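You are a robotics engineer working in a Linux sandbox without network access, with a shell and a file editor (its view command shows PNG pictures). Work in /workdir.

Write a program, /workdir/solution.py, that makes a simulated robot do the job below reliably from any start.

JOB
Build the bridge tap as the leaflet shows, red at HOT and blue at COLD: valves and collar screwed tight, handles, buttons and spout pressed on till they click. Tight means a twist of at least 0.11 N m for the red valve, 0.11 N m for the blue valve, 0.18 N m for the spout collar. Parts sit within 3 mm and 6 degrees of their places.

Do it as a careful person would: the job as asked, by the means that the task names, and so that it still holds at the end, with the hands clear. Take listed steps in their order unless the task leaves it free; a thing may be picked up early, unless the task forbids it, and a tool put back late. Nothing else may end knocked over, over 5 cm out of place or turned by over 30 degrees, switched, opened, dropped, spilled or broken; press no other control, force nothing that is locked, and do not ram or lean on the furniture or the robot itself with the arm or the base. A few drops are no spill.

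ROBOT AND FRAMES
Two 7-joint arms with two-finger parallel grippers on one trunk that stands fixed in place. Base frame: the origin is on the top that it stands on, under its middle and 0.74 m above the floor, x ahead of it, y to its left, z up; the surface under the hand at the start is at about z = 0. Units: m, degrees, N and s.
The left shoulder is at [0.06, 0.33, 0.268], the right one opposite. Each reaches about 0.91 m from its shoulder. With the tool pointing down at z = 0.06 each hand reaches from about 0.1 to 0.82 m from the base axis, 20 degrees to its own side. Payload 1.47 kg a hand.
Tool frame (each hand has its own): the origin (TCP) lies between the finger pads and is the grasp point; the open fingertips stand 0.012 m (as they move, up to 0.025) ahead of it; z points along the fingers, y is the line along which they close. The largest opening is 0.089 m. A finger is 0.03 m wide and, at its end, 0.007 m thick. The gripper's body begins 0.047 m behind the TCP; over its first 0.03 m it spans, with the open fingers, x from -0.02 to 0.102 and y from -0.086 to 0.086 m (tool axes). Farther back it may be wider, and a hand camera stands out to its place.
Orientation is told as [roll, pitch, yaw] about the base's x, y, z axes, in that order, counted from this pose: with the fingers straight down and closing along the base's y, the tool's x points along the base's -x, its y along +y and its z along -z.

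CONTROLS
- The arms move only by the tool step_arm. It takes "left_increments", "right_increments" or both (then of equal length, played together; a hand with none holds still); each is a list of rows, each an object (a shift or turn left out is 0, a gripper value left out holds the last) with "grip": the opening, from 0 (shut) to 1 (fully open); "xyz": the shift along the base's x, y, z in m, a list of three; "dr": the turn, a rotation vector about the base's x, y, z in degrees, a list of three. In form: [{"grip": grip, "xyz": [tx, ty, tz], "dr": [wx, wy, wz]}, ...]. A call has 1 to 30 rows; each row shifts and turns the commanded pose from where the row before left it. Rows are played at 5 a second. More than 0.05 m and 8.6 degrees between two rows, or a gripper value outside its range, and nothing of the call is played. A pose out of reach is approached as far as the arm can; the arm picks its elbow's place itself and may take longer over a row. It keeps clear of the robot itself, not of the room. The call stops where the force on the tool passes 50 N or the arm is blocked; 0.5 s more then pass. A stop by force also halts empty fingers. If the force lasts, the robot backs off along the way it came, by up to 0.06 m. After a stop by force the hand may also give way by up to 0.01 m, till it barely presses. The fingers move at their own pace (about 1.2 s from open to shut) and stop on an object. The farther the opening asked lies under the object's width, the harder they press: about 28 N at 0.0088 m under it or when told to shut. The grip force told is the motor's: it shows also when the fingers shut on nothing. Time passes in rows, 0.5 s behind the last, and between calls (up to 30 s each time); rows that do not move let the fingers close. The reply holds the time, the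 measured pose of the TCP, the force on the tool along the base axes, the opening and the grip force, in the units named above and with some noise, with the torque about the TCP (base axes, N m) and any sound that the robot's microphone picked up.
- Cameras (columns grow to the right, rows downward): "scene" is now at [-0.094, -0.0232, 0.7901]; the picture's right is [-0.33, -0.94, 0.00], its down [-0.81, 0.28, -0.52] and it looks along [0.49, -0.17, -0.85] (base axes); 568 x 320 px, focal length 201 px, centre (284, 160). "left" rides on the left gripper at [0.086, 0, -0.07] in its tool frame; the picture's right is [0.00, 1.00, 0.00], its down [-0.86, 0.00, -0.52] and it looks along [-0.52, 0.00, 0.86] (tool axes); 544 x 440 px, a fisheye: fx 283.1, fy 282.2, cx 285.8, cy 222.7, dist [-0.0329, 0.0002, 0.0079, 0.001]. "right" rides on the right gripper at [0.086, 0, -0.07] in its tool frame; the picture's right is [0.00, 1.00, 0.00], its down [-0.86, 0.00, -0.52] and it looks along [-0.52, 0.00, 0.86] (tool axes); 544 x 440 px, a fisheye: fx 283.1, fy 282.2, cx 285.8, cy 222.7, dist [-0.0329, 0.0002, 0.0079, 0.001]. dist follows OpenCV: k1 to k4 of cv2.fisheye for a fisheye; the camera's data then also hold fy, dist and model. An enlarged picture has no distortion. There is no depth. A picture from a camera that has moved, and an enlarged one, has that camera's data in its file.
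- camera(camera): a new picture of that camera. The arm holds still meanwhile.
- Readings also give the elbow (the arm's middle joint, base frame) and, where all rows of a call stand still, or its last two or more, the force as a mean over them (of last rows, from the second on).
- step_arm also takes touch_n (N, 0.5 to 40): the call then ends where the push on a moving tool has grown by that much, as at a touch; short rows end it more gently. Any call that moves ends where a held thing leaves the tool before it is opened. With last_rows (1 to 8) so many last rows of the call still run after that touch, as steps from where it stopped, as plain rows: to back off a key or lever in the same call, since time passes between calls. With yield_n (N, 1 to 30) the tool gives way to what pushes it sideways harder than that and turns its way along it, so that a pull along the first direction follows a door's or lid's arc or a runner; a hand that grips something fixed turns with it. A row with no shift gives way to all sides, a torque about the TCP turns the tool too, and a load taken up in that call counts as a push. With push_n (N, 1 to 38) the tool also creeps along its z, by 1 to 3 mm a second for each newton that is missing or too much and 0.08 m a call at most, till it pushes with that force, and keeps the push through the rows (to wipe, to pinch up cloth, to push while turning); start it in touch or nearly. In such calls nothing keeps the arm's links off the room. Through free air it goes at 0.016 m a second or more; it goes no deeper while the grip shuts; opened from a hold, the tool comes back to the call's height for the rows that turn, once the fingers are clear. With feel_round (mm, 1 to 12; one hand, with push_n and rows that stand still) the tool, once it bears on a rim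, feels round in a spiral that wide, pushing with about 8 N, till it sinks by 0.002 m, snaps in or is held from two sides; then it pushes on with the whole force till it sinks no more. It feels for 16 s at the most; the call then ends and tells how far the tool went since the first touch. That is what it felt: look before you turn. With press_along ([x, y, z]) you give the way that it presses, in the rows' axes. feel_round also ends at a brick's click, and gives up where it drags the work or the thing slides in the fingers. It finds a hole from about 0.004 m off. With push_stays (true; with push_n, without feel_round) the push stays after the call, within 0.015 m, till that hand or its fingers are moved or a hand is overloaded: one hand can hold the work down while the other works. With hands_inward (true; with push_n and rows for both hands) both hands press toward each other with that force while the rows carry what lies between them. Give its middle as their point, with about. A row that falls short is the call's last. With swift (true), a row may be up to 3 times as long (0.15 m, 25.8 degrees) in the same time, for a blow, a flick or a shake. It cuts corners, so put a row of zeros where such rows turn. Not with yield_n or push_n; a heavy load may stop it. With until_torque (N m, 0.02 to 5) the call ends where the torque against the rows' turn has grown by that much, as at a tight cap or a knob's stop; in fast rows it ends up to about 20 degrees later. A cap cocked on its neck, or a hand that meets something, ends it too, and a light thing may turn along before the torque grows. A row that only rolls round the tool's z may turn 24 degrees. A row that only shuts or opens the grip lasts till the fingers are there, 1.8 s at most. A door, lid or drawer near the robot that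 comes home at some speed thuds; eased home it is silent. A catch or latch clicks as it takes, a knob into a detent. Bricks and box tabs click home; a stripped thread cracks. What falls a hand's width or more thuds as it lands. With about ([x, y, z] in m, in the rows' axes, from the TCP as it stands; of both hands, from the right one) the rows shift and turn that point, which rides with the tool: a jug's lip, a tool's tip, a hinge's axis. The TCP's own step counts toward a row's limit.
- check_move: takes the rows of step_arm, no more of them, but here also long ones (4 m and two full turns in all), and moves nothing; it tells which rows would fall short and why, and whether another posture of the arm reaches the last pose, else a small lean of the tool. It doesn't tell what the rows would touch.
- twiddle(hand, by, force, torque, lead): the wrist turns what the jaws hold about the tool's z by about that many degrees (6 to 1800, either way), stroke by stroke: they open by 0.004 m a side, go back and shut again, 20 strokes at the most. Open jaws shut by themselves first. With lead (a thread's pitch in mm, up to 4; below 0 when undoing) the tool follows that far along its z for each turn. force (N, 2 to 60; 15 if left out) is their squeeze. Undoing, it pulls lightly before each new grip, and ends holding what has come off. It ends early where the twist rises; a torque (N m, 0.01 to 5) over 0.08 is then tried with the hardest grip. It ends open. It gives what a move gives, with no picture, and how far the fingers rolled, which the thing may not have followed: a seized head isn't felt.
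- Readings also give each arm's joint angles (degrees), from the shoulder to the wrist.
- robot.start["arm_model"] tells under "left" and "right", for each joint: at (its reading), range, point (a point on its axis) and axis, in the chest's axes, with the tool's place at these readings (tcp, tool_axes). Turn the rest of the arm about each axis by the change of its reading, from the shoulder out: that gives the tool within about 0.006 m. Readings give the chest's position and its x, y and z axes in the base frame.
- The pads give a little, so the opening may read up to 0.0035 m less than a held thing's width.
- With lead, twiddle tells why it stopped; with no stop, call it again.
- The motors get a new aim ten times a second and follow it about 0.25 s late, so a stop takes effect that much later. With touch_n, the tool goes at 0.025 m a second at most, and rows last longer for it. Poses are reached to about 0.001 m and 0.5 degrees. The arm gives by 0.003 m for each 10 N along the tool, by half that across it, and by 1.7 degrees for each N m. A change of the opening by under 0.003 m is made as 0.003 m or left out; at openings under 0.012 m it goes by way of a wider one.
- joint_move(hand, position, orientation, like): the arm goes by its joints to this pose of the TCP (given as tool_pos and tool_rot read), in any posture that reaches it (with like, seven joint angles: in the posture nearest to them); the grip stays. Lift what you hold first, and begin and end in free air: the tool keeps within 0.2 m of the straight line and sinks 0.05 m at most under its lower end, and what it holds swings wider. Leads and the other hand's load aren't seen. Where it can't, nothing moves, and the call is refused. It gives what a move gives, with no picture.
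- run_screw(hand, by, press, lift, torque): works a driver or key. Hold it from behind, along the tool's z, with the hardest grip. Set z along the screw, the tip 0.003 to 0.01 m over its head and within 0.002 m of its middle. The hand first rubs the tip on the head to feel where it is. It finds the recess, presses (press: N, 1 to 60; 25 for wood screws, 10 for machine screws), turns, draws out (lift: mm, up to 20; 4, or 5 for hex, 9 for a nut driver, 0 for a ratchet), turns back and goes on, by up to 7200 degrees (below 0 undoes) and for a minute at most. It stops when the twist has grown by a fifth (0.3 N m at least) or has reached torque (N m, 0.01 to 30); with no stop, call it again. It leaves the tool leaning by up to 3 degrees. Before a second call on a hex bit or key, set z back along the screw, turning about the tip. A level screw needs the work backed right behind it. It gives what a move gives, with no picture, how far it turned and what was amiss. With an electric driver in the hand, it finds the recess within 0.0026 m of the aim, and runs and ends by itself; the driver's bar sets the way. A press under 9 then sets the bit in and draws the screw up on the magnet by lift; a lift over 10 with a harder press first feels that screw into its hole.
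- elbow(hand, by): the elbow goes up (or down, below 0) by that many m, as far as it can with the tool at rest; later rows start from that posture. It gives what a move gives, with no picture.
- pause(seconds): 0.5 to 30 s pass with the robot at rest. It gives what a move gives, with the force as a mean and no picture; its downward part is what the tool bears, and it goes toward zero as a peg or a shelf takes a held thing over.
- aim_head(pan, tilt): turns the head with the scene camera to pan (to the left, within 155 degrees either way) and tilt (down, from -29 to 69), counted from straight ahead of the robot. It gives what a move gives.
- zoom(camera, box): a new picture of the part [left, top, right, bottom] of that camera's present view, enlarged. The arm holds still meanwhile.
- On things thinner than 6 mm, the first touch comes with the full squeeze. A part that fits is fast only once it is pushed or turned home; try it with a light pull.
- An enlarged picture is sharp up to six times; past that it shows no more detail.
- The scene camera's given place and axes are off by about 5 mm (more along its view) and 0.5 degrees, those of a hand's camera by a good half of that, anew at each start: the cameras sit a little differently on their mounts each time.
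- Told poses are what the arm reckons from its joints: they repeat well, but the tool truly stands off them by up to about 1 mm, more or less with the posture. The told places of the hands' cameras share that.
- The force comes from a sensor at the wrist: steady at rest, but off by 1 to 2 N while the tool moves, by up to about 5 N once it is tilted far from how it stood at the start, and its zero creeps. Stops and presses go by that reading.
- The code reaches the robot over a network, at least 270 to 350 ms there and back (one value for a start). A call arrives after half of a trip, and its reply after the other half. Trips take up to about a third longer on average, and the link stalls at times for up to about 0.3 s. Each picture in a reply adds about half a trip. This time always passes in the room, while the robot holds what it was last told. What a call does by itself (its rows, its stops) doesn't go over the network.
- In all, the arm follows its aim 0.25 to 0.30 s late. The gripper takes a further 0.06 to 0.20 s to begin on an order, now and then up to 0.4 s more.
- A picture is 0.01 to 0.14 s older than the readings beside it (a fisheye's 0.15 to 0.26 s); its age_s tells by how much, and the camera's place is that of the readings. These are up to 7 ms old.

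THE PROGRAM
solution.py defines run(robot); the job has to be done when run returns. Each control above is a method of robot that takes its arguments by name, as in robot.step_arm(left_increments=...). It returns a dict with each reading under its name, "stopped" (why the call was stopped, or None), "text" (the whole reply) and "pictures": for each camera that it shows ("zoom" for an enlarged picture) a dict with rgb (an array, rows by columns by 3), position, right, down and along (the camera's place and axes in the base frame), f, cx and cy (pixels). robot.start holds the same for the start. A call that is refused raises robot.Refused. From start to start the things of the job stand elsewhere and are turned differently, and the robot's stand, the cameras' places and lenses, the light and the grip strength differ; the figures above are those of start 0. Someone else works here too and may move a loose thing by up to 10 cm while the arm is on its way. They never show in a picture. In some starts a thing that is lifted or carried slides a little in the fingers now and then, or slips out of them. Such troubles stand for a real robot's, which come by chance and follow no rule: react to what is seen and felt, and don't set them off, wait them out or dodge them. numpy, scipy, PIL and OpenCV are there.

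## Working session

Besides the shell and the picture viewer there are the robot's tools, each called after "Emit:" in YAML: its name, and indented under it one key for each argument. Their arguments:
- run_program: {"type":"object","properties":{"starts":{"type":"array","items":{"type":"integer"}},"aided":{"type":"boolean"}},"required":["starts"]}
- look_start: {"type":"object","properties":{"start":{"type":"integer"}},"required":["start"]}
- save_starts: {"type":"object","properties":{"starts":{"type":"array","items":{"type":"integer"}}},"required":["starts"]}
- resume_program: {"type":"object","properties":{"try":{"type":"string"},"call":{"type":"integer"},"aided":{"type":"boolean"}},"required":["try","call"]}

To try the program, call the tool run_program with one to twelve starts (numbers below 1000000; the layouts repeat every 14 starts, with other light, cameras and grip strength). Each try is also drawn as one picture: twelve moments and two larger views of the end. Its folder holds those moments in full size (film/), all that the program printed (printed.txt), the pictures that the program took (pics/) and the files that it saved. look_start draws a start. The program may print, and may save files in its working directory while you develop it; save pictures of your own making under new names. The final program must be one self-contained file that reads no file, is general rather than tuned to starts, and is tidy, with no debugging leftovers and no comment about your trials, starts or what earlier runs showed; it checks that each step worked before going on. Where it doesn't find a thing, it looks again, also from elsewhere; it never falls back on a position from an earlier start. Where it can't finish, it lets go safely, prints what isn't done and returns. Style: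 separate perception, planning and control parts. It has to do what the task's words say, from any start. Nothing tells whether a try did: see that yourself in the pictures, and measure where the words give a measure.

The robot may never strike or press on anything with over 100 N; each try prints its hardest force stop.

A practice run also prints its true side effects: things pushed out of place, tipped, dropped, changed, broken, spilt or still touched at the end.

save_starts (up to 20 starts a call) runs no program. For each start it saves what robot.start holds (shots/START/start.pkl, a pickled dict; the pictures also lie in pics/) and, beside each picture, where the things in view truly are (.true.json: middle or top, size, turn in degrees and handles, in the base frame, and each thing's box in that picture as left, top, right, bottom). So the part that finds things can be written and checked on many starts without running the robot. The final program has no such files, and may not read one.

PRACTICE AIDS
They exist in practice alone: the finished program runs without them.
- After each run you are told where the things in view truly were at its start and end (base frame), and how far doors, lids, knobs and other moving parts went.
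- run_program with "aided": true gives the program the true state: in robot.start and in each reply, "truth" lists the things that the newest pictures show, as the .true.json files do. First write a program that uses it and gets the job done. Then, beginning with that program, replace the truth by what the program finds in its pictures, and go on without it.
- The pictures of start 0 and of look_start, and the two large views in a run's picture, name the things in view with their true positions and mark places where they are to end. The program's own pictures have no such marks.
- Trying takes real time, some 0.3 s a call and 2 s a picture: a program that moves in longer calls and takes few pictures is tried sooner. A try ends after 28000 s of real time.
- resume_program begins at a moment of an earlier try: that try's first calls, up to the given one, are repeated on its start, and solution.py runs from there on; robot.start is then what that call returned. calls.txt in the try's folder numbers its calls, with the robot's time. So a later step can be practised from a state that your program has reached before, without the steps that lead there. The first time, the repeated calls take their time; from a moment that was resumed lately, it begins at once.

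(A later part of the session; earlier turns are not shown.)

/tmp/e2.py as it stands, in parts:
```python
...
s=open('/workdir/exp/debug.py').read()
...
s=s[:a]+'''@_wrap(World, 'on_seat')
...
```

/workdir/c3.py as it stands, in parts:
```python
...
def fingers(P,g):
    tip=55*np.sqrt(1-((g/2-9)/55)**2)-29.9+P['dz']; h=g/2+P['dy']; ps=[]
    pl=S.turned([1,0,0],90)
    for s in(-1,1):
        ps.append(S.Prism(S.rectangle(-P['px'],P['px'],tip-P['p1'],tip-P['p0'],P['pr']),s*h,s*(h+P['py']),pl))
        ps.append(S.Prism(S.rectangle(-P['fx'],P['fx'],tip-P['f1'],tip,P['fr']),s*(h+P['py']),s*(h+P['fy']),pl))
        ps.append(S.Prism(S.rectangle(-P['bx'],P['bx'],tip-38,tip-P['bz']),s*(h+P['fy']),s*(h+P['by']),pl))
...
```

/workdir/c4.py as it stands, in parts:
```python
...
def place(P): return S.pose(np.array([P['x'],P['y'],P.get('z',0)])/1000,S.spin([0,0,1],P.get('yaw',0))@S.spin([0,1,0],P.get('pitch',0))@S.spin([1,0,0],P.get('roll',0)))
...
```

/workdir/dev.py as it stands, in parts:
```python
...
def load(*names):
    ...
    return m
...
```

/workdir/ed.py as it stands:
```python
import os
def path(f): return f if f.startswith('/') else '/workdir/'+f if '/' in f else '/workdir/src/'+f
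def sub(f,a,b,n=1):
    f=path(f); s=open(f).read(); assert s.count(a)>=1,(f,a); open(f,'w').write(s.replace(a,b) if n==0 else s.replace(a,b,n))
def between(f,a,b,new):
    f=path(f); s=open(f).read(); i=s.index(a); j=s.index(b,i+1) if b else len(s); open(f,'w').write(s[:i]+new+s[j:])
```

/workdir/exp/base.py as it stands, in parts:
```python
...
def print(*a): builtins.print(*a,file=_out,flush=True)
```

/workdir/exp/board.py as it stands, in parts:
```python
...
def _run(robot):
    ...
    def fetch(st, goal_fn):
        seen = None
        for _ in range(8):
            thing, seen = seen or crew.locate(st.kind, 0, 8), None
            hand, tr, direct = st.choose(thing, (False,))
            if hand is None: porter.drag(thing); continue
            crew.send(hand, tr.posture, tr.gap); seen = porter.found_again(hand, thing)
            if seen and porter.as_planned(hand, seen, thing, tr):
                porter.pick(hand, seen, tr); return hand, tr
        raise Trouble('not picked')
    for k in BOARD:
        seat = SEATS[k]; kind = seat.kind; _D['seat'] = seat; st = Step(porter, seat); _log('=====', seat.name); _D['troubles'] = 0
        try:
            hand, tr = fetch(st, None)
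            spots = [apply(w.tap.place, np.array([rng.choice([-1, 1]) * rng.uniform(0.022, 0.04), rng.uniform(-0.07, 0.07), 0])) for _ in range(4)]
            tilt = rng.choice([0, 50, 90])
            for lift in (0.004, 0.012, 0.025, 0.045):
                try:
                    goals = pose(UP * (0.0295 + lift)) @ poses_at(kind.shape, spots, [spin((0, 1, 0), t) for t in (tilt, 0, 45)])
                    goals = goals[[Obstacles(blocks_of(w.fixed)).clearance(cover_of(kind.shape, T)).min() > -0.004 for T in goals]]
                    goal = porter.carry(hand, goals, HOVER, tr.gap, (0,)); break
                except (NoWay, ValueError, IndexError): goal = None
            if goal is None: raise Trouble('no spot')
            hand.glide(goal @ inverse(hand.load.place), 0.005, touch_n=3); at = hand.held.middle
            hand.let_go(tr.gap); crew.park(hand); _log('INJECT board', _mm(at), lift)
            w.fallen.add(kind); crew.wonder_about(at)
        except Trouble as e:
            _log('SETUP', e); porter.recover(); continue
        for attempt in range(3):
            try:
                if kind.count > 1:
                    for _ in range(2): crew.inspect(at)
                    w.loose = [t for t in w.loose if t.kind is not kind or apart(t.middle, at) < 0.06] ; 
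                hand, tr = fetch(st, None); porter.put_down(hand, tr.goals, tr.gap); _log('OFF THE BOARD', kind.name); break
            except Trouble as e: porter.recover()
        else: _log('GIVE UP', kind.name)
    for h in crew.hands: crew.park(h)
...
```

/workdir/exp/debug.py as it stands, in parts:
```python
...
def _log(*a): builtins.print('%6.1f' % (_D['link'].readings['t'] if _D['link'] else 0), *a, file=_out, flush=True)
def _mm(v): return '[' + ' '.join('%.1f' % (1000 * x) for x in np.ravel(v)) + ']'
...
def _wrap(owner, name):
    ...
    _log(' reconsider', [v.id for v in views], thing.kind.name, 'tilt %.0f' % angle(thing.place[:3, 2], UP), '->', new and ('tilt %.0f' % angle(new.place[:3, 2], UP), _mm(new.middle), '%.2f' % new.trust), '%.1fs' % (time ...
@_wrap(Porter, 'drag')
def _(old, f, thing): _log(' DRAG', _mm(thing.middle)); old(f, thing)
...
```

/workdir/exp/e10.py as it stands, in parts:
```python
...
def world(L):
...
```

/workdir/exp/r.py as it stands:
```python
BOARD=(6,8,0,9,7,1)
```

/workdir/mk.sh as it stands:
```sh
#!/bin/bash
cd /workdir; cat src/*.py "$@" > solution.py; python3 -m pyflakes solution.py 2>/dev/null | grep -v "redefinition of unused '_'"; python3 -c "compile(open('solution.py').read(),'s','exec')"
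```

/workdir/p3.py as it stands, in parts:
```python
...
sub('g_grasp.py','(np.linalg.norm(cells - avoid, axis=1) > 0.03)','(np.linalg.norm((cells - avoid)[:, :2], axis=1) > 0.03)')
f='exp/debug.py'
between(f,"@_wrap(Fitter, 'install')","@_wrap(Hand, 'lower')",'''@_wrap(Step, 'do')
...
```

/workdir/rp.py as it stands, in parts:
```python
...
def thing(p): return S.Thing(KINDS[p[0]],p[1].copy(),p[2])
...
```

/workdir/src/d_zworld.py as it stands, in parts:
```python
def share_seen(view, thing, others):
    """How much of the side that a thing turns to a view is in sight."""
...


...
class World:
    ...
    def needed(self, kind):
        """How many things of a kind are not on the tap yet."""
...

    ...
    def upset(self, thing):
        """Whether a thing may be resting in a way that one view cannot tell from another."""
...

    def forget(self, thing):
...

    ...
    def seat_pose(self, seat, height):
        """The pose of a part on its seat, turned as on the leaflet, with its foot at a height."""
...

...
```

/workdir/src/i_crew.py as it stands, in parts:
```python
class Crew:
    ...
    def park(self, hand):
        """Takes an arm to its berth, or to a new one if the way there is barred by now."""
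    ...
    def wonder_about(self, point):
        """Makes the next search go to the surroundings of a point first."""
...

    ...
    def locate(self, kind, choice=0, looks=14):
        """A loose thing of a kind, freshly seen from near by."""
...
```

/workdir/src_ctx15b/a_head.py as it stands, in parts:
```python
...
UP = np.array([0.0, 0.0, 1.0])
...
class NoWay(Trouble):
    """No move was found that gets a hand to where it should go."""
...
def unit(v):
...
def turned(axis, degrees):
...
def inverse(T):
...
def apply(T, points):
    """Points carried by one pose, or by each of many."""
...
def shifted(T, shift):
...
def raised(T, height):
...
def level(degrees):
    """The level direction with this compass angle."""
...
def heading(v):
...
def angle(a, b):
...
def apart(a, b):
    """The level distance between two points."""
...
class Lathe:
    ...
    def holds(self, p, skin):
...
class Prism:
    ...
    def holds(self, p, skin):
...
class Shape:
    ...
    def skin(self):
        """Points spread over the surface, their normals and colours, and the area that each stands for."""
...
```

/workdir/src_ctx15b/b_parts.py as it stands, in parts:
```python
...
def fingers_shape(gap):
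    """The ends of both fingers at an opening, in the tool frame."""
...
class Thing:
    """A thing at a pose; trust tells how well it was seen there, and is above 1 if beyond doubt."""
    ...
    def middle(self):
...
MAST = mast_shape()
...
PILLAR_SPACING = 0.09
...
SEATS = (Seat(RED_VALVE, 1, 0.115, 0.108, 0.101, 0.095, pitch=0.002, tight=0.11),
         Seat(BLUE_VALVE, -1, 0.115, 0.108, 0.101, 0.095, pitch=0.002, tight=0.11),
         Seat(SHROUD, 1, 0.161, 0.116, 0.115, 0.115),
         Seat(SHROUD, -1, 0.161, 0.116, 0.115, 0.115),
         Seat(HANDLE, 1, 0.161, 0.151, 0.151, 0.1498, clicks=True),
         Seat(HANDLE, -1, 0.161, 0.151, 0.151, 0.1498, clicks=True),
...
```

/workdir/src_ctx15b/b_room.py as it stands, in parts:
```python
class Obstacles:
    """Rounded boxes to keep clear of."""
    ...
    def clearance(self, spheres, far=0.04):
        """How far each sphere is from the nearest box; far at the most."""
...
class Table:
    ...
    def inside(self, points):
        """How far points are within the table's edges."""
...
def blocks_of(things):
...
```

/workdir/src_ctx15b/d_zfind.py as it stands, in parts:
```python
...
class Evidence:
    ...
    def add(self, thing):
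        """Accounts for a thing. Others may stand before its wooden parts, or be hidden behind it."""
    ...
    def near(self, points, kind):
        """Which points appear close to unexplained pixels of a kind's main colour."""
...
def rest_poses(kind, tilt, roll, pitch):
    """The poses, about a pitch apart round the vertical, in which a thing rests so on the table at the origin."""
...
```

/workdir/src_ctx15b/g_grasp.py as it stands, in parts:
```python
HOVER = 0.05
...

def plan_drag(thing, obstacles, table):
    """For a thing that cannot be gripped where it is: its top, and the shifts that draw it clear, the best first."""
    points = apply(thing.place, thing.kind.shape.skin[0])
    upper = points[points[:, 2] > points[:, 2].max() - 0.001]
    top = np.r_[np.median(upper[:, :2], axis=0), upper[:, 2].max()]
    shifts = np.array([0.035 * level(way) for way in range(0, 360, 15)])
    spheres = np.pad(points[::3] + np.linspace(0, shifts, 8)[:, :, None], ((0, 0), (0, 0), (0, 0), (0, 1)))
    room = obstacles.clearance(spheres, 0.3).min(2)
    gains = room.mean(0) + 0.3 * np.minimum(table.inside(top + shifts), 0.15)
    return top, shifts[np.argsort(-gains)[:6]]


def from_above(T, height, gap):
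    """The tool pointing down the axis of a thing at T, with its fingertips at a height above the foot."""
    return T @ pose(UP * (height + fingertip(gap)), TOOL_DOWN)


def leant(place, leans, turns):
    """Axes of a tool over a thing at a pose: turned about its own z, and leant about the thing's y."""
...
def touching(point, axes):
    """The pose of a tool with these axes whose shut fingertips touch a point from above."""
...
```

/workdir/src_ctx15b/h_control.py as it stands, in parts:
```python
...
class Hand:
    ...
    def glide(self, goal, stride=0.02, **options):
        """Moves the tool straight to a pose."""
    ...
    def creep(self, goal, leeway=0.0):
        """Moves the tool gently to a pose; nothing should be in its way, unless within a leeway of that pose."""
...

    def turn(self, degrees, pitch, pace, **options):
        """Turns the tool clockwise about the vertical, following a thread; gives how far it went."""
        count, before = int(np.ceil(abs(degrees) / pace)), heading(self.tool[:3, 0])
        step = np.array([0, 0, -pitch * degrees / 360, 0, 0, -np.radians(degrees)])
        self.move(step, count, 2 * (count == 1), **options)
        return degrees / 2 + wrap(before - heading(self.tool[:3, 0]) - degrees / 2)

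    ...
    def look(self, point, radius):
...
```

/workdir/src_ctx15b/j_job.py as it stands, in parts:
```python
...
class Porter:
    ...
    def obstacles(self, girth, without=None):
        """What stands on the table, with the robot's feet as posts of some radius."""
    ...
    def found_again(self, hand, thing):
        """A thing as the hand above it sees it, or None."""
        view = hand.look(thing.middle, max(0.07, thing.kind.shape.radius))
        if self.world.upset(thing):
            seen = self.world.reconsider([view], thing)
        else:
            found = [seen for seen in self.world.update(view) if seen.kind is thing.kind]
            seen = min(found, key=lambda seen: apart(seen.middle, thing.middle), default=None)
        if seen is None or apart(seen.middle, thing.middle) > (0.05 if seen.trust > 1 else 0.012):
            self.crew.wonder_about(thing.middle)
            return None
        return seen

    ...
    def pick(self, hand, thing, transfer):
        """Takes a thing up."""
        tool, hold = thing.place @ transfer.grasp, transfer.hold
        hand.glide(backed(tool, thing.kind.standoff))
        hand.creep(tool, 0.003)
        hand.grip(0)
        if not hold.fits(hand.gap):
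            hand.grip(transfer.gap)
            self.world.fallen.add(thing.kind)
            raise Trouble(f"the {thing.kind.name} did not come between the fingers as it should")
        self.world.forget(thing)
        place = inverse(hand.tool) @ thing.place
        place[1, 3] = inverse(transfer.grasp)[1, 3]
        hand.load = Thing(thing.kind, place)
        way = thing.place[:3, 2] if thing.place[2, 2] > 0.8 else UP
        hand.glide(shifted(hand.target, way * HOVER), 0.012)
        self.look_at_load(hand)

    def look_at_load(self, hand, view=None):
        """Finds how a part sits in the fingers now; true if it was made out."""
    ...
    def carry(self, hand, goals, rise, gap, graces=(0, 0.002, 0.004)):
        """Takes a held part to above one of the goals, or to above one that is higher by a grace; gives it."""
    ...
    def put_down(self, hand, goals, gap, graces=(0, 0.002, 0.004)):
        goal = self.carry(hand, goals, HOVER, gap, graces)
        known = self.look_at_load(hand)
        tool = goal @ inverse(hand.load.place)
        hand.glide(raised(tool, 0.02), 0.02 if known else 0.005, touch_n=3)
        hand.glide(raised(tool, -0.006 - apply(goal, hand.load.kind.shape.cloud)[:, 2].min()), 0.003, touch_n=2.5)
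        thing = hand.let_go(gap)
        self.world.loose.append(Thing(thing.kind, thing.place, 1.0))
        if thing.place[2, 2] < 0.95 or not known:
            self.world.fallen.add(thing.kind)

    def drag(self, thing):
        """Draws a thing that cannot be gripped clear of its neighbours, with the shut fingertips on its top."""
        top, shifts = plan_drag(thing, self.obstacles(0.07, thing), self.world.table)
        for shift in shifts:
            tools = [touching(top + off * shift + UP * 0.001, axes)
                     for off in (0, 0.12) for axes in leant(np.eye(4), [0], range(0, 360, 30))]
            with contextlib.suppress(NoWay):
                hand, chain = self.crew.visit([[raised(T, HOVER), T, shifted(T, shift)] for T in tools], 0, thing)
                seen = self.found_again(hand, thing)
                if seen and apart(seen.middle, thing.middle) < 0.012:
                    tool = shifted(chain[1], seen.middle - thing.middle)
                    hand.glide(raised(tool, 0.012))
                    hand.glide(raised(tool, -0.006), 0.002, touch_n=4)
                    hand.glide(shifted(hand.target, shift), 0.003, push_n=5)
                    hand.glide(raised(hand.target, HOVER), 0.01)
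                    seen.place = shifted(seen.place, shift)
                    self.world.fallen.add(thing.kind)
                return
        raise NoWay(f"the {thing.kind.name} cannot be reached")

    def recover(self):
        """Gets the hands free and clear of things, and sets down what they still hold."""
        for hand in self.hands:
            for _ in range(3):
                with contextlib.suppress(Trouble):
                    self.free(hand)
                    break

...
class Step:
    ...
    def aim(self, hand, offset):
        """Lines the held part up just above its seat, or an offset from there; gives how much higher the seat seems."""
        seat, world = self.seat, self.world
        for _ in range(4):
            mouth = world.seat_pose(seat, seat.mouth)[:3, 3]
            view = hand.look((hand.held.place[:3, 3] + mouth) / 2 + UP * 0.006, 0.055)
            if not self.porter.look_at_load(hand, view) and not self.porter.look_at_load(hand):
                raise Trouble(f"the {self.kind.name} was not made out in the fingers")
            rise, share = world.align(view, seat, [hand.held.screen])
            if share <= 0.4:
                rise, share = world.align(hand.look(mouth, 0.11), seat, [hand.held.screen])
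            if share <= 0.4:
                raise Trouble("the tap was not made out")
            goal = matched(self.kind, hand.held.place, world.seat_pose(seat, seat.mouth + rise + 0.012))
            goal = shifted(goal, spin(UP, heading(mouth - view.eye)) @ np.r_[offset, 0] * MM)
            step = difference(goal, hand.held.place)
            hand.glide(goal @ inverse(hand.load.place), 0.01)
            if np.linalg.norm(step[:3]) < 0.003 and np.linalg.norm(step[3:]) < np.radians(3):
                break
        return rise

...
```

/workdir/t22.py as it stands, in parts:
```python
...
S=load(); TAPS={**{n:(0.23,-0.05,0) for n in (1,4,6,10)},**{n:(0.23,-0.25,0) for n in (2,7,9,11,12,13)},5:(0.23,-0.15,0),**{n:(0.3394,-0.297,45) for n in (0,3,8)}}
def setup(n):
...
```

View /workdir/m.png

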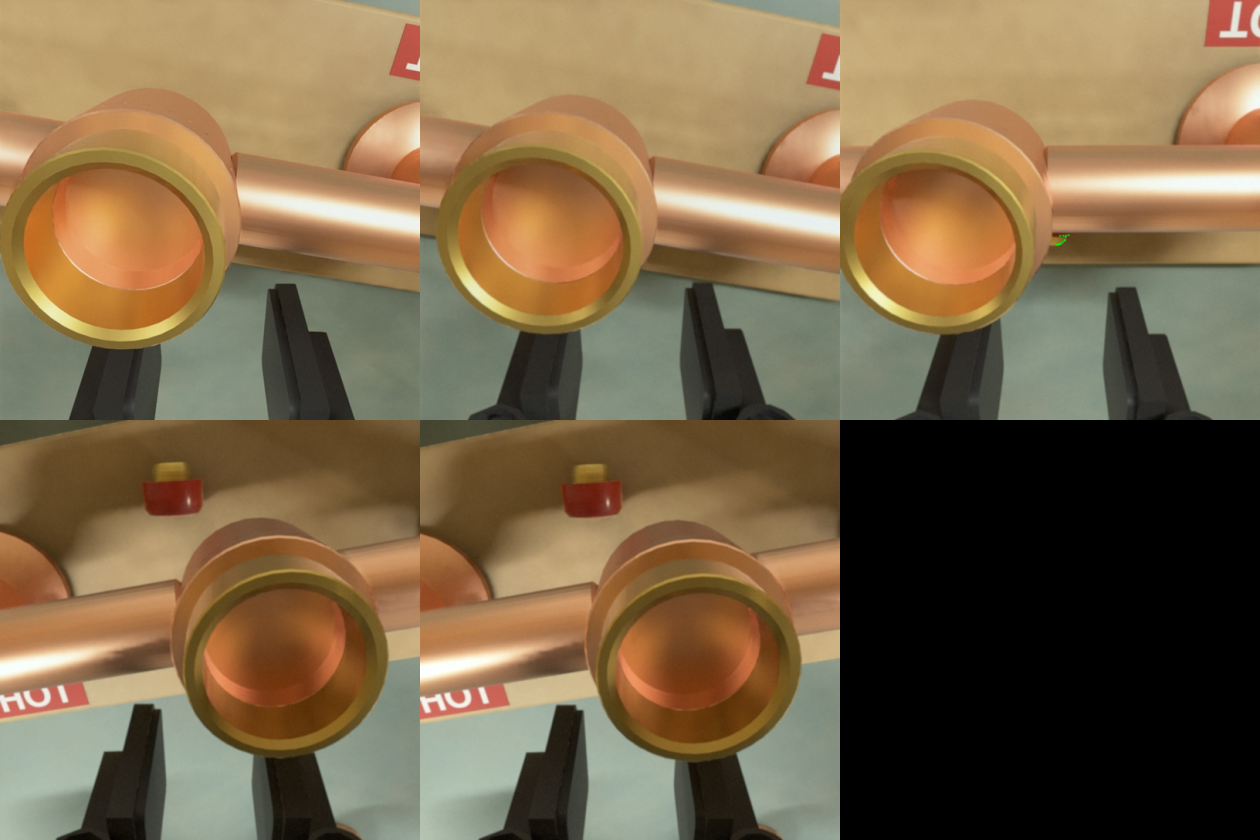

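View /workdir/m1.png

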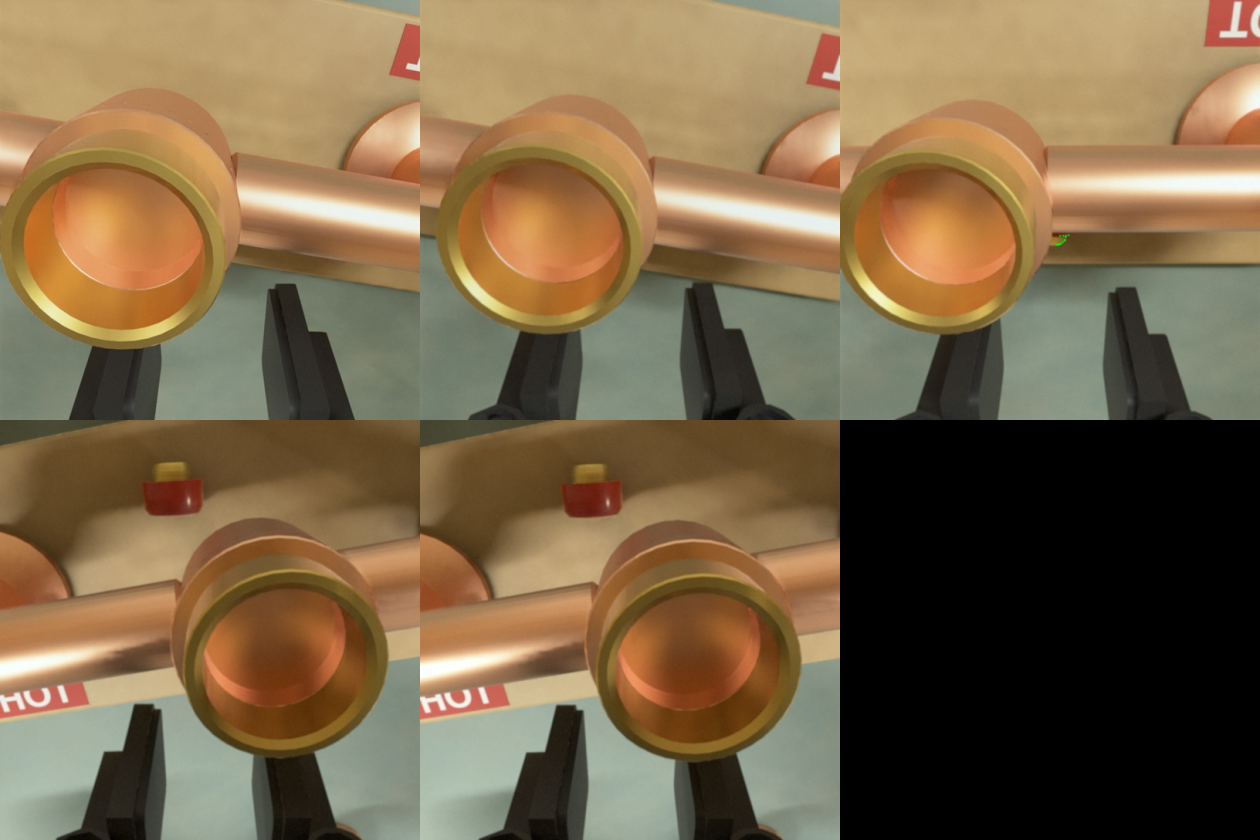

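```bash
cd /workdir; export OMP_NUM_THREADS=1 OPENBLAS_NUM_THREADS=1; cp -r src src_ctx16a; python3 - <<'E'
from ed import *
sub('src/j_job.py','''        """A thing as the hand above it sees it, or None."""
        view = hand.look(thing.middle, max(0.07, thing.kind.shape.radius))
        if self.world.upset(thing):
''','''        """A thing as the hand above it sees it, or None; as it was seen last, if the tap hides it from there."""
        view = hand.look(thing.middle, max(0.07, thing.kind.shape.radius))
        if share_seen(view, thing, self.world.built) < 0.5 * share_seen(view, thing, []):
            return thing
        if self.world.upset(thing):
''')
sub('src/j_job.py','''        way = thing.place[:3, 2] if thing.place[2, 2] > 0.8 else UP
''','''        way, out = thing.place[:3, 2] if thing.place[2, 2] > 0.8 else UP, way_out(thing, self.world.tap)
        if out.any():
            hand.creep(shifted(hand.target, out))
''')
sub('src/j_job.py','''        goal = self.carry(hand, goals, HOVER, gap, graces)
        known = self.look_at_load(hand)
''','''        """Sets a held part on the table; the way there is planned anew if it has swung in the fingers."""
        for _ in range(3):
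            goal, axis = self.carry(hand, goals, HOVER, gap, graces), hand.load.place[:3, 2]
            known = self.look_at_load(hand)
            if angle(axis, hand.load.place[:3, 2]) < 10:
                break
''')
between('src/j_job.py','''        for shift in shifts:
            tools = [touching(top''','''        raise NoWay(f"the {thing.kind.name} cannot be reached")''','''        for lean, shift in itertools.product((0, 30, 45, 60), shifts):
            with contextlib.suppress(NoWay):
                hand, chain = self.crew.visit(drag_chains(top, shift, lean), 0, thing)
                seen = self.found_again(hand, thing)
                if seen and apart(seen.middle, thing.middle) < 0.012:
                    tool = shifted(chain[1], seen.middle - thing.middle)
                    hand.creep(tool)
                    hand.glide(raised(tool, -0.016), 0.002, touch_n=4)
                    hand.glide(shifted(hand.target, shift), 0.003, push_n=5, press_along=(-UP).tolist())
                    hand.glide(raised(hand.target, 0.01))
                    hand.creep(shifted(hand.target, (chain[0] - chain[1])[:3, 3]))
                    seen.place = shifted(seen.place, shift)
                    self.world.fallen.add(thing.kind)
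                return
''')
sub('src/g_grasp.py','''    shifts = np.array([0.035 * level(way) for way in range(0, 360, 15)])
    spheres = np.pad(points[::3] + np.linspace''','''    shifts = np.array([0.035 * level(way) for way in range(0, 360, 15)])
    points = points + UP * 0.04 * (points[:, 2].min() > 0.015)  # On the tap's base, it is the room above that counts.
    spheres = np.pad(points[::3] + np.linspace''')
sub('src/g_grasp.py','''def from_above(T, height, gap):''','''def drag_chains(top, shift, lean):
    """The ways in which shut fingers that lean so far can come to the top of a thing and draw it along."""
    ways, turns = (range(0, 360, 30), range(0, 360, 90)) if lean else ([0], range(0, 360, 30))
    tools = [touching(top + off * shift + UP * 0.001, axes)
             for off in (0, 0.12) for way in ways for axes in leant(turned(UP, way), [lean], turns)]
    return [[shifted(raised(T, 0.01), -0.04 * T[:3, 2]), raised(T, 0.01), T, shifted(T, shift)] for T in tools]


def way_out(thing, tap):
    """The shift that brings a thing on the tap's base out from under the bridge; zero if it is not there."""
    points = apply(inverse(tap.place) @ thing.place, thing.kind.shape.cloud)
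    side = np.sign(points[:, 0].mean())
    under = points[(np.abs(points[:, 1]) < PILLAR_SPACING + 0.022) & (points[:, 2] < 0.076)]
    depth = 0.022 - (side * under[:, 0]).min(initial=1)
    return (depth > 0) * (depth * side * tap.place[:3, 0] + UP * 0.003)


def from_above(T, height, gap):''')
E
./mk.sh; cat > t80.py <<'E'
"""drag coverage on the board"""
from t22 import *
rng=np.random.default_rng(int(os.environ.get('SEED',0)))
def dragplan(c,f,th):
    got=[]; old=c.visit
    def visit(ch,gap,without=None):
        h,chain=old(ch,gap,without); got.append((h,chain)); return h,chain
    c.visit=visit; c.send=lambda *a: None; f.found_again=lambda *a: None; t0=time.time()
    try: f.drag(th); h,ch=got[0]; out='DRAG %s lean %.0f shift %s'%(h.side[0],S.angle(ch[0][:3,2],-S.UP),(ch[3]-ch[2])[:3,3]@c.world.tap.place[:3,:3]*1000)
    except S.NoWay: out='NOTHING'
    c.visit=old
    return out+' %.0fs'%(time.time()-t0)
if __name__=='__main__':
  for n in map(int,sys.argv[1:]):
    c,f=setup(n); w=c.world
    for k in (0,6,9,2,4,8):
        kind=S.SEATS[k].kind; w.mounted={s:S.Thing(s.kind,w.seat_pose(s,s.home)) for s in S.SEATS[:k]}
        keep=w.loose; w.loose=[t for t in w.loose if t.kind in S.BLOCKS or (w.needed(t.kind) and t.kind is not kind)]
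        for _ in range(200):
            tilt,roll=(kind.rests+kind.falls)[rng.integers(len(kind.rests+kind.falls))]
            P=S.rest_poses(kind,tilt,roll,10); T=P[rng.integers(len(P))]; p=np.array([rng.uniform(-.015,.015),rng.uniform(-.06,.06),0.0296])
            T=S.shifted(T,S.apply(w.tap.place,p)-S.apply(T,kind.shape.middle)*(1,1,0)); th=S.Thing(kind,T,1.5)
            if not w.tap.kind.shape.holds(S.apply(S.inverse(w.tap.place)@S.raised(T,0.001),kind.shape.cloud),0).any(): break
        w.loose.append(th); print(n,kind.name,tilt,p[:2]*1000,dragplan(c,f,th),S.way_out(th,w.tap)*1000,flush=True); w.loose=keep
E
nproc; for n in 0 1 2 5; do timeout 500 python3 t80.py $n > o_$n.txt 2>&1 & done; wait; cat o_0.txt o_1.txt o_2.txt o_5.txt
```

```text
1
0 red valve 90 [ -6.91 -55.08] NOTHING 6s [-34.39 -34.39   3.  ]
0 red index button 0 [ 9.4  49.53] DRAG r lean 45 shift [35. -0.  0.] 5s [15.42 15.42  3.  ]
0 spout collar 0 [ 3.2  27.54] NOTHING 9s [28.07 28.07  3.  ]
0 valve shroud 93 [13.05 37.9 ] DRAG l lean 0 shift [35. -0.  0.] 1s [20.1 20.1  3. ]
0 cross handle 180 [-9.73 43.58] DRAG r lean 45 shift [-35.   0.   0.] 4s [-29.18 -29.18   3.  ]
0 nylon bush 0 [-6.01 -9.28] NOTHING 9s [-21.7 -21.7   3. ]
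1 red valve 90 [ -6.91 -55.08] NOTHING 8s [-45.26   0.     3.  ]
1 red index button 0 [ 9.4  49.53] DRAG l lean 45 shift [35.  0.  0.] 6s [21.8  0.   3. ]
1 spout collar 0 [ 3.2  27.54] NOTHING 11s [39.7  0.   3. ]
1 valve shroud 93 [13.05 37.9 ] DRAG l lean 0 shift [35.  0.  0.] 1s [25.82  0.    3.  ]
1 cross handle 180 [-9.73 43.58] DRAG r lean 45 shift [-30.31  17.5    0.  ] 6s [-38.79   0.     3.  ]
1 nylon bush 0 [-6.01 -9.28] NOTHING 9s [-30.69   0.     3.  ]
2 red valve 90 [ -6.91 -55.08] NOTHING 7s [-45.26   0.     3.  ]
2 red index button 0 [ 9.4  49.53] DRAG r lean 45 shift [35.  0.  0.] 5s [21.8  0.   3. ]
2 spout collar 0 [ 3.2  27.54] NOTHING 10s [39.7  0.   3. ]
2 valve shroud 93 [13.05 37.9 ] DRAG l lean 0 shift [35.  0.  0.] 1s [25.82  0.    3.  ]
2 cross handle 180 [-9.73 43.58] DRAG l lean 45 shift [-35.   0.   0.] 4s [-38.79   0.     3.  ]
2 nylon bush 0 [-6.01 -9.28] NOTHING 9s [-30.69   0.     3.  ]
5 red valve 90 [ -6.91 -55.08] NOTHING 8s [-45.26   0.     3.  ]
5 red index button 0 [ 9.4  49.53] DRAG r lean 45 shift [35.  0.  0.] 5s [21.8  0.   3. ]
5 spout collar 0 [ 3.2  27.54] NOTHING 10s [39.7  0.   3. ]
5 valve shroud 93 [13.05 37.9 ] DRAG l lean 0 shift [35.  0.  0.] 1s [25.82  0.    3.  ]
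5 cross handle 180 [-9.73 43.58] DRAG l lean 45 shift [-35.   0.   0.] 4s [-38.79   0.     3.  ]
5 nylon bush 0 [-6.01 -9.28] NOTHING 9s [-30.69   0.     3.  ]
```

```bash
cd /workdir; export OMP_NUM_THREADS=1 OPENBLAS_NUM_THREADS=1; cat > t81.py <<'E'
"""push coverage on the board"""
from t22 import *
import itertools
rng=np.random.default_rng(int(os.environ.get('SEED',0)))
def pushplan(c,f,th):
    c.send=lambda *a: None; t0=time.time(); out=[]
    pts=S.apply(th.place,th.kind.shape.cloud); tap=c.world.tap.place; side=np.sign(S.apply(S.inverse(tap),th.middle)[0])
    for sg in (side,-side):
      way=sg*tap[:3,0]; tail=th.middle+way*((pts-th.middle)@way).min(); tail[2]=pts[:,2].min()+0.004
      for length in (0.035,0.025,0.015,0.008):
        chains=[]
        for lean,off,turn in itertools.product((30,45,60,75),(-30,0,30),(0,90,180)):
            for axes in S.leant(S.turned(S.UP,S.heading(way)+off),[-lean],[turn]):
                T=S.touching(tail,axes); tips=S.apply(T,S.fingers_shape(0.0).cloud); low=tips[tips[:,2]<pts[:,2].max()]
                T=S.shifted(T,-way*((low-tail)@way).max())
                chains.append([S.shifted(T,-0.04*T[:3,2]),S.shifted(T,-0.005*way),S.shifted(T,way*length)])
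        try:
            h,ch=c.visit(chains,0,th); out.append('%+d len %.0f %s lean %.0f y.z %.1f'%(sg,length*1000,h.side[0],S.angle(ch[0][:3,2],-S.UP),ch[0][2,1])); break
        except S.NoWay: pass
    return str(out)+' %.0fs'%(time.time()-t0)
if __name__=='__main__':
  for n in map(int,sys.argv[1:]):
    c,f=setup(n); w=c.world
    for k in (0,6,9,2,4,8):
        kind=S.SEATS[k].kind; w.mounted={s:S.Thing(s.kind,w.seat_pose(s,s.home)) for s in S.SEATS[:k]}
        keep=w.loose; w.loose=[t for t in w.loose if t.kind in S.BLOCKS or (w.needed(t.kind) and t.kind is not kind)]
        for _ in range(200):
            tilt,roll=(kind.rests+kind.falls)[rng.integers(len(kind.rests+kind.falls))]
            P=S.rest_poses(kind,tilt,roll,10); T=P[rng.integers(len(P))]; p=np.array([rng.uniform(-.015,.015),rng.uniform(-.06,.06),0.0296])
            T=S.shifted(T,S.apply(w.tap.place,p)-S.apply(T,kind.shape.middle)*(1,1,0)); th=S.Thing(kind,T,1.5)
            if not w.tap.kind.shape.holds(S.apply(S.inverse(w.tap.place)@S.raised(T,0.001),kind.shape.cloud),0).any(): break
        w.loose.append(th); print(n,kind.name,tilt,p[:2]*1000,pushplan(c,f,th),flush=True); w.loose=keep
E
timeout 550 python3 t81.py 0 1 2 5
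```

```text
0 red valve 90 [ -6.91 -55.08] ['-1 len 25 r lean 30 y.z 0.0', '+1 len 35 r lean 60 y.z -0.9'] 0s
0 red index button 0 [ 9.4  49.53] ['-1 len 15 r lean 45 y.z -0.7'] 0s
0 spout collar 0 [ 3.2  27.54] ['+1 len 25 r lean 75 y.z -0.0', '-1 len 35 r lean 45 y.z 0.0'] 0s
0 valve shroud 93 [13.05 37.9 ] ['+1 len 25 r lean 60 y.z -0.0', '-1 len 35 r lean 45 y.z 0.0'] 0s
0 cross handle 180 [-9.73 43.58] ['-1 len 25 r lean 30 y.z 0.0', '+1 len 35 r lean 30 y.z 0.0'] 0s
0 nylon bush 0 [-6.01 -9.28] ['-1 len 8 r lean 45 y.z 0.0', '+1 len 25 r lean 60 y.z -0.9'] 1s
1 red valve 90 [-11.27  20.47] ['-1 len 25 l lean 45 y.z 0.0', '+1 len 35 l lean 75 y.z -0.0'] 0s
1 red index button 0 [ 4.42 13.85] ['+1 len 8 l lean 75 y.z -0.0', '-1 len 15 r lean 60 y.z -0.9'] 1s
1 spout collar 90 [ 4.51 22.61] ['+1 len 35 l lean 75 y.z -0.0', '-1 len 35 l lean 45 y.z 0.0'] 0s
1 valve shroud 180 [ -3.33 -43.79] ['-1 len 35 l lean 60 y.z -0.0', '+1 len 35 r lean 45 y.z -0.0'] 0s
1 cross handle 180 [  0.76 -22.77] ['+1 len 35 l lean 60 y.z -0.9', '-1 len 35 r lean 60 y.z -0.9'] 0s
1 nylon bush 81 [11.68 52.09] ['-1 len 25 l lean 45 y.z 0.0'] 0s
2 red valve 90 [  2.15 -21.38] ['-1 len 35 r lean 60 y.z -0.9'] 0s
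2 red index button 90 [ -4.86 -13.01] ['-1 len 8 r lean 60 y.z -0.9'] 0s
2 spout collar 0 [-8.19 14.78] ['-1 len 15 r lean 60 y.z -0.9', '+1 len 15 l lean 60 y.z -0.0'] 0s
2 valve shroud 180 [-12.48  39.92] ['-1 len 25 r lean 45 y.z 0.0', '+1 len 25 l lean 45 y.z 0.0'] 0s
2 cross handle 0 [-7.82 45.18] ['-1 len 25 r lean 30 y.z 0.0', '+1 len 35 l lean 30 y.z 0.0'] 0s
2 nylon bush 0 [ -4.92 -41.97] ['-1 len 25 r lean 45 y.z 0.0'] 0s
5 red valve 90 [-11.84  15.49] ['-1 len 25 r lean 60 y.z -0.9', '+1 len 35 l lean 30 y.z 0.0'] 1s
5 red index button 48 [-1.79 54.55] [] 0s
5 spout collar 180 [-0.   -8.97] ['-1 len 25 r lean 60 y.z -0.9', '+1 len 35 l lean 75 y.z -0.0'] 0s
5 valve shroud 180 [14.85 53.87] ['-1 len 35 r lean 45 y.z 0.0'] 0s
5 cross handle 180 [ 7.73 -0.31] ['+1 len 35 l lean 75 y.z -0.0', '-1 len 35 r lean 60 y.z -0.9'] 0s
5 nylon bush 81 [  8.57 -10.24] ['+1 len 35 l lean 75 y.z -0.0', '-1 len 25 r lean 45 y.z 0.0'] 0s
```

```bash
cd /workdir; export OMP_NUM_THREADS=1 OPENBLAS_NUM_THREADS=1; python3 - <<'E'
from ed import *
between('src/j_job.py','''    def drag(self, thing):''','''    def recover(self):''','''    def dislodge(self, thing):
        """Moves a thing that cannot be gripped clear of its neighbours, with the shut fingertips."""
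        shifts = clearing_shifts(thing, self.obstacles(0.07, thing), self.world.table)
        for shift, chains in ways_to_shift(thing, shifts):
            with contextlib.suppress(NoWay):
                hand, chain = self.crew.visit(chains, 0, thing)
                seen = self.found_again(hand, thing)
                if seen and apart(seen.middle, thing.middle) < 0.012:
                    self.world.fallen.add(thing.kind)
                    hand.sweep(*(shifted(T, seen.middle - thing.middle) for T in chain[:3]), shift)
                    seen.place = shifted(seen.place, shift)
                return
        raise NoWay(f"the {thing.kind.name} cannot be reached")

''')
sub('src/j_job.py','porter.drag(thing)','porter.dislodge(thing)')
sub('src/h_control.py','''    def turn(self, degrees, pitch, pace, **options):''','''    def sweep(self, entry, near, contact, shift):
        """Comes to a thing by two poses, moves it by its top or from behind, and goes back the same way."""
        self.creep(near)
        if near[2, 3] > contact[2, 3] + 0.005:
            self.glide(raised(contact, -0.006), 0.002, touch_n=4)
            self.glide(shifted(self.target, shift), 0.003, push_n=5, press_along=(-UP).tolist())
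            self.glide(shifted(near, shift))
        else:
            self.glide(shifted(contact, shift), 0.003, touch_n=10)
        self.creep(near)
        self.creep(entry)

    def turn(self, degrees, pitch, pace, **options):''')
between('src/g_grasp.py','''def plan_drag(thing, obstacles, table):''','''def way_out(thing, tap):''','''def clearing_shifts(thing, obstacles, table):
    """The shifts that would give a thing more room, the best first. On the tap's base, the room above it counts."""
    points = apply(thing.place, thing.kind.shape.skin[0][::3])
    points = points + UP * 0.04 * (points[:, 2].min() > 0.015)
    shifts = np.array([length * level(way) for length in (0.035, 0.024, 0.013) for way in range(0, 360, 15)])
    spheres = np.pad(points + np.linspace(0, shifts, 8)[:, :, None], ((0, 0), (0, 0), (0, 0), (0, 1)))
    room = np.array([obstacles.clearance(stage, 0.3) for stage in spheres])
    gains = room.min(2).mean(0) + 0.3 * np.minimum(table.inside(thing.middle + shifts), 0.15)
    return [shifts[k] for k in np.argsort(-gains) if (room[-1, k] - room[0, k]).mean() > 0.002]


def on_top(points, shift, lean):
    """Tool poses in which shut fingertips that lean so far rest on top of a thing with these points."""
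    upper = points[points[:, 2] > points[:, 2].max() - 0.001]
    top = np.r_[np.median(upper[:, :2], axis=0), upper[:, 2].max() + 0.001]
    ways, turns = (range(0, 360, 30), range(0, 360, 90)) if lean else ([0], range(0, 360, 30))
    return [touching(top + off * shift, axes)
            for off in (0, 0.12) for way in ways for axes in leant(turned(UP, way), [lean], turns)]


def from_behind(points, way):
    """Tool poses in which the shut fingertips are about to push a thing with these points along a way."""
    foot, tools = np.r_[points[:, :2].mean(0), points[:, 2].min() + 0.004], []
    for off in (-30, 0, 30):
        for axes in leant(turned(UP, heading(way) + off), (-30, -45, -60, -75), (0, 90, 180, 270)):
            tips = apply(touching(foot, axes), fingers_shape(0.0).cloud)
            lead = (tips[tips[:, 2] < points[:, 2].max()] @ way).max() - (points @ way).min()
            tools.append(touching(foot - lead * way, axes))
    return tools


def ways_to_shift(thing, shifts):
    """Shifts of a thing, each with chains of tool poses that make it: first drawn by its top, then pushed."""
    def chains(tools, shift, back):
        return [[shifted(T, back - 0.04 * T[:3, 2]), shifted(T, back), T, shifted(T, shift)] for T in tools]

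    points = apply(thing.place, thing.kind.shape.skin[0])
    for lean, shift in itertools.product((0, 40), shifts[:6]):
        yield shift, chains(on_top(points, shift, lean), shift, UP * 0.01)
    for shift in shifts:
        yield shift, chains(from_behind(points, unit(shift)), shift, -0.005 * unit(shift))


''')
sub('exp/debug.py',"@_wrap(Porter, 'drag')","@_wrap(Hand, 'sweep')\ndef _(old, h, e, n, c, s): _log(' SWEEP', h.side, 'top' if n[2, 3] > c[2, 3] + 0.005 else 'push', 'lean %.0f' % angle(c[:3, 2], -UP), _mm(s)); old(h, e, n, c, s)\n@_wrap(Porter, 'dislodge')")
sub('exp/board.py',"porter.drag(","porter.dislodge(")
sub('t80.py',"f.drag(th)","f.dislodge(th)"); sub('t80.py',"out='DRAG %s lean","out=('DRAG' if ch[1][2,3]>ch[2][2,3]+.005 else 'PUSH')+' %s lean")
sub('t78.py',"f.drag(th)","f.dislodge(th)"); sub('t66.py',"f.drag(th)","f.dislodge(th)")
E
./mk.sh; timeout 550 python3 t80.py 0 1 2 5; cat t66.py | tail -30
```

```text
cases=[(6,48),(6,90),(6,180),(7,90),(7,0),(8,81),(8,0),(9,90),(9,180),(2,93),(3,0),(4,180),(5,0),(0,90),(1,90)]
if os.environ.get('K'): cases=[c for c in cases if str(c[0]) in os.environ['K'].split(',')]
MODE=os.environ.get('MODE','side')
for n in [int(a) for a in sys.argv[1:]]:
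  for k,tilt in cases:
    c,f=setup(n); w=c.world; seat=S.SEATS[k]
    for s in S.SEATS[:k]:
        w.forget(w.known(s.kind)[0]); w.mounted[s]=S.Thing(s.kind,w.seat_pose(s,s.home))
    old=w.known(seat.kind)[0]; w.forget(old); kind=seat.kind; ob=f.obstacles(0.07); board=S.Obstacles(S.blocks_of([w.tap])[:1])
    for _ in range(20000):
        R=S.spin(S.UP,rng.uniform(0,360))@S.spin((0,1,0),tilt)@S.spin(S.UP,30 if k<2 else 0)
        l=np.array([rng.uniform(-0.09,0.09),rng.uniform(-0.18,0.18),0]); on=abs(l[0])<0.045 and abs(l[1])<0.14
        if on!=(MODE=='on'): continue
        p=S.apply(w.tap.place,l)
        th=S.Thing(kind,S.settled(kind.shape,S.pose(p-R@kind.shape.middle,R),0.0297*on),1.5)
        pts=S.apply(th.place,kind.shape.cloud); loc=S.apply(S.inverse(w.tap.place),pts)
        if on:
            if not w.tap.kind.shape.holds(S.apply(S.inverse(w.tap.place)@th.place,kind.shape.skin[0]),0).any(): break
        else:
            d=np.maximum(np.abs(loc[:,0])-0.05,np.abs(loc[:,1])-0.145).min()
            if 0<d<0.002 and ob.clearance(np.c_[pts,0*pts[:,0]]).min()>-0.002: break
    w.loose.append(th); st=S.Step(f,seat)
    t0=time.time(); h,tr,direct=st.choose(th); dt=time.time()-t0
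    if h is None:
        c.send=lambda *a: None; f.found_again=lambda *a: None
        try: f.drag(th); out='DRAG'
        except S.NoWay: out='NOTHING'
        out+=' %.0fs'%(time.time()-t0)
    else: out='%s %s c%.1f g%.0f %.0f %.0fs'%(h.side[0],'D' if direct else 'R' if tr.hold in kind.holds else 'PINCH',tr.cost,tr.gap*1000,S.angle((th.place@tr.grasp)[:3,2],-S.UP),dt)
    print(n,kind.name[-6:],tilt,np.round(l[:2]*1000).astype(int),out,flush=True)Traceback (most recent call last):
  File "<stdin>", line 77, in <module>
  File "/workdir/ed.py", line 4, in sub
    f=path(f); s=open(f).read(); assert s.count(a)>=1,(f,a); open(f,'w').write(s.replace(a,b) if n==0 else s.replace(a,b,n))
                 ~~~~^^^
FileNotFoundError: [Errno 2] No such file or directory: '/workdir/src/t80.py'
Traceback (most recent call last):
  File "/workdir/t80.py", line 24, in <module>
    w.loose.append(th); print(n,kind.name,tilt,p[:2]*1000,dragplan(c,f,th),S.way_out(th,w.tap)*1000,flush=True); w.loose=keep
                                                          ~~~~~~~~^^^^^^^^
  File "/workdir/t80.py", line 9, in dragplan
    try: f.drag(th); h,ch=got[0]; out='DRAG %s lean %.0f shift %s'%(h.side[0],S.angle(ch[0][:3,2],-S.UP),(ch[3]-ch[2])[:3,3]@c.world.tap.place[:3,:3]*1000)
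         ^^^^^^
AttributeError: 'Porter' object has no attribute 'drag'
```

```bash
cd /workdir; export OMP_NUM_THREADS=1 OPENBLAS_NUM_THREADS=1; python3 - <<'E'
from ed import *
sub('./t80.py',"f.drag(th)","f.dislodge(th)"); sub('./t80.py',"out='DRAG %s lean","out=('DRAG' if ch[1][2,3]>ch[2][2,3]+.005 else 'PUSH')+' %s lean")
sub('./t78.py',"f.drag(th)","f.dislodge(th)"); sub('./t66.py',"f.drag(th)","f.dislodge(th)")
E
timeout 550 python3 t80.py 0 1 2 5
cat > t82.py <<'E'
"""behind the mast, beside the board"""
from t80 import *
c,f=setup(6); w=c.world; w.forget(w.known(S.RED_VALVE)[0])
for p in [(-0.033,0.066),(-0.06,0.0),(-0.04,-0.06),(0.165,-0.03),(0.06,0.0)]:
  for kind,tilt,roll in ((S.RED_VALVE,90,30),(S.RED_BUTTON,48,0)):
    ob=f.obstacles(0.07)
    for T in rng.permutation(S.rest_poses(kind,tilt,roll,10)):
        T=S.shifted(T,np.r_[p,0]-S.apply(T,kind.shape.middle)*(1,1,0)); pts=S.apply(T,kind.shape.cloud)
        if S.Obstacles(S.blocks_of(w.things)+S.MAST.blocks).clearance(np.c_[pts,0*pts[:,0]]).min()>-0.001: break
    else: print(p,kind.name,'no room'); continue
    th=S.Thing(kind,T,1.5); w.loose.append(th); print(p,kind.name,dragplan(c,f,th),flush=True); w.forget(th)
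E
timeout 400 python3 t82.py
```

```text
0 red valve 90 [ -6.91 -55.08] PUSH r lean 60 shift [35. -0.  0.] 2s [-34.39 -34.39   3.  ]
0 red index button 0 [ 9.4  49.53] DRAG r lean 40 shift [ 30.31 -17.5    0.  ] 3s [15.42 15.42  3.  ]
0 spout collar 0 [ 3.2  27.54] PUSH r lean 75 shift [33.81  9.06  0.  ] 3s [28.07 28.07  3.  ]
0 valve shroud 93 [13.05 37.9 ] DRAG l lean 0 shift [35. -0.  0.] 1s [20.1 20.1  3. ]
0 cross handle 180 [-9.73 43.58] PUSH r lean 45 shift [-24.  -0.   0.] 3s [-29.18 -29.18   3.  ]
0 nylon bush 0 [-6.01 -9.28] PUSH r lean 75 shift [ 30.31 -17.5    0.  ] 4s [-21.7 -21.7   3. ]
1 red valve 90 [-11.27  20.47] PUSH l lean 75 shift [30.31 17.5   0.  ] 3s [-40.89   0.     3.  ]
1 red index button 0 [ 4.42 13.85] PUSH r lean 75 shift [-17.5   30.31   0.  ] 7s [26.78  0.    3.  ]
1 spout collar 90 [ 4.51 22.61] PUSH l lean 75 shift [35.  0.  0.] 5s [41.63  0.    3.  ]
1 valve shroud 180 [ -3.33 -43.79] PUSH l lean 60 shift [-35.   0.   0.] 3s [-38.27   0.     3.  ]
1 cross handle 180 [  0.76 -22.77] PUSH r lean 75 shift [33.81 -9.06  0.  ] 4s [47.76  0.    3.  ]
1 nylon bush 81 [11.68 52.09] PUSH r lean 60 shift [-33.81  -9.06   0.  ] 7s [25.88  0.    3.  ]
2 red valve 90 [  2.15 -21.38] PUSH r lean 45 shift [-35.   0.   0.] 2s [39.32  0.    3.  ]
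2 red index button 90 [ -4.86 -13.01] PUSH r lean 75 shift [  6.5  -11.26   0.  ] 7s [-26.2   0.    3. ]
2 spout collar 0 [-8.19 14.78] PUSH r lean 60 shift [-20.78 -12.     0.  ] 6s [-34.71   0.     3.  ]
2 valve shroud 180 [-12.48  39.92] PUSH r lean 45 shift [-24.   0.   0.] 3s [-29.12   0.     3.  ]
2 cross handle 0 [-7.82 45.18] PUSH r lean 30 shift [-24.   0.   0.] 3s [-42.57   0.     3.  ]
2 nylon bush 0 [ -4.92 -41.97] PUSH r lean 45 shift [-24.   0.   0.] 3s [-31.78   0.     3.  ]
5 red valve 90 [-11.84  15.49] DRAG r lean 40 shift [-30.31  17.5    0.  ] 2s [-43.18   0.     3.  ]
5 red index button 48 [-1.79 54.55] PUSH r lean 60 shift [-12.56   3.36   0.  ] 6s [-29.41   0.     3.  ]
5 spout collar 180 [-0.   -8.97] PUSH r lean 75 shift [ 30.31 -17.5    0.  ] 4s [-42.9   0.    3. ]
5 valve shroud 180 [14.85 53.87] PUSH l lean 75 shift [16.97 16.97  0.  ] 4s [26.75  0.    3.  ]
5 cross handle 180 [ 7.73 -0.31] PUSH r lean 75 shift [ 30.31 -17.5    0.  ] 4s [44.12  0.    3.  ]
5 nylon bush 81 [  8.57 -10.24] PUSH l lean 75 shift [ 30.31 -17.5    0.  ] 5s [31.73  0.    3.  ]
(-0.033, 0.066) red valve DRAG r lean 40 shift [ 9.06 33.81  0.  ] 2s
(-0.033, 0.066) red index button DRAG r lean 40 shift [ 9.06 33.81  0.  ] 2s
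(-0.06, 0.0) red valve no room
(-0.06, 0.0) red index button no room
(-0.04, -0.06) red valve DRAG l lean 40 shift [  9.06 -33.81   0.  ] 1s
(-0.04, -0.06) red index button DRAG l lean 40 shift [  9.06 -33.81   0.  ] 1s
(0.165, -0.03) red valve DRAG r lean 40 shift [-24.75 -24.75   0.  ] 2s
(0.165, -0.03) red index button DRAG l lean 0 shift [-35.   0.   0.] 1s
(0.06, 0.0) red valve no room
(0.06, 0.0) red index button no room
```

```bash
cd /workdir; python3 - <<'E'
from ed import *
sub('exp/board.py',"for _ in range(8):\n            thing, seen","for _ in range(4):\n            thing, seen")
sub('exp/board.py',"rng.uniform(0.022, 0.04), rng.uniform(-0.07, 0.07), 0])) for _ in range(4)]","rng.uniform(0.03, 0.038), rng.uniform(-0.05, 0.05), 0])) for _ in range(6)]")
sub('exp/board.py',"tilt = rng.choice([0, 50, 90])","tilt = 0")
sub('exp/board.py',"""            w.fallen.add(kind); crew.wonder_about(at)
""","""            w.fallen.add(kind); crew.wonder_about(at)
            th = crew.locate(kind, 0, 4); x = apply(inverse(w.tap.place), th.middle)[0]
            if th.middle[2] > 0.03 and abs(x) > 0.012:
                for share in (1, 0.8, 0.6):
                    shift = -x * share * w.tap.place[:3, 0]
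                    try: hand, chain = crew.visit(list(ways_to_shift(th, [shift]))[-1][1], 0, th)
                    except NoWay: continue
                    hand.sweep(*chain[:3], shift); crew.park(hand); _log('INJECT pushed under'); break
            w.loose = [t for t in w.loose if t.kind is not kind]; crew.wonder_about(at)
""")
sub('exp/board.py',"for attempt in range(3):","for attempt in range(1):")
E
echo "BOARD=(6,0,8)" > exp/r.py; ./mk.sh exp/debug.py exp/board.py exp/r.py
```

```text
(no output)
```

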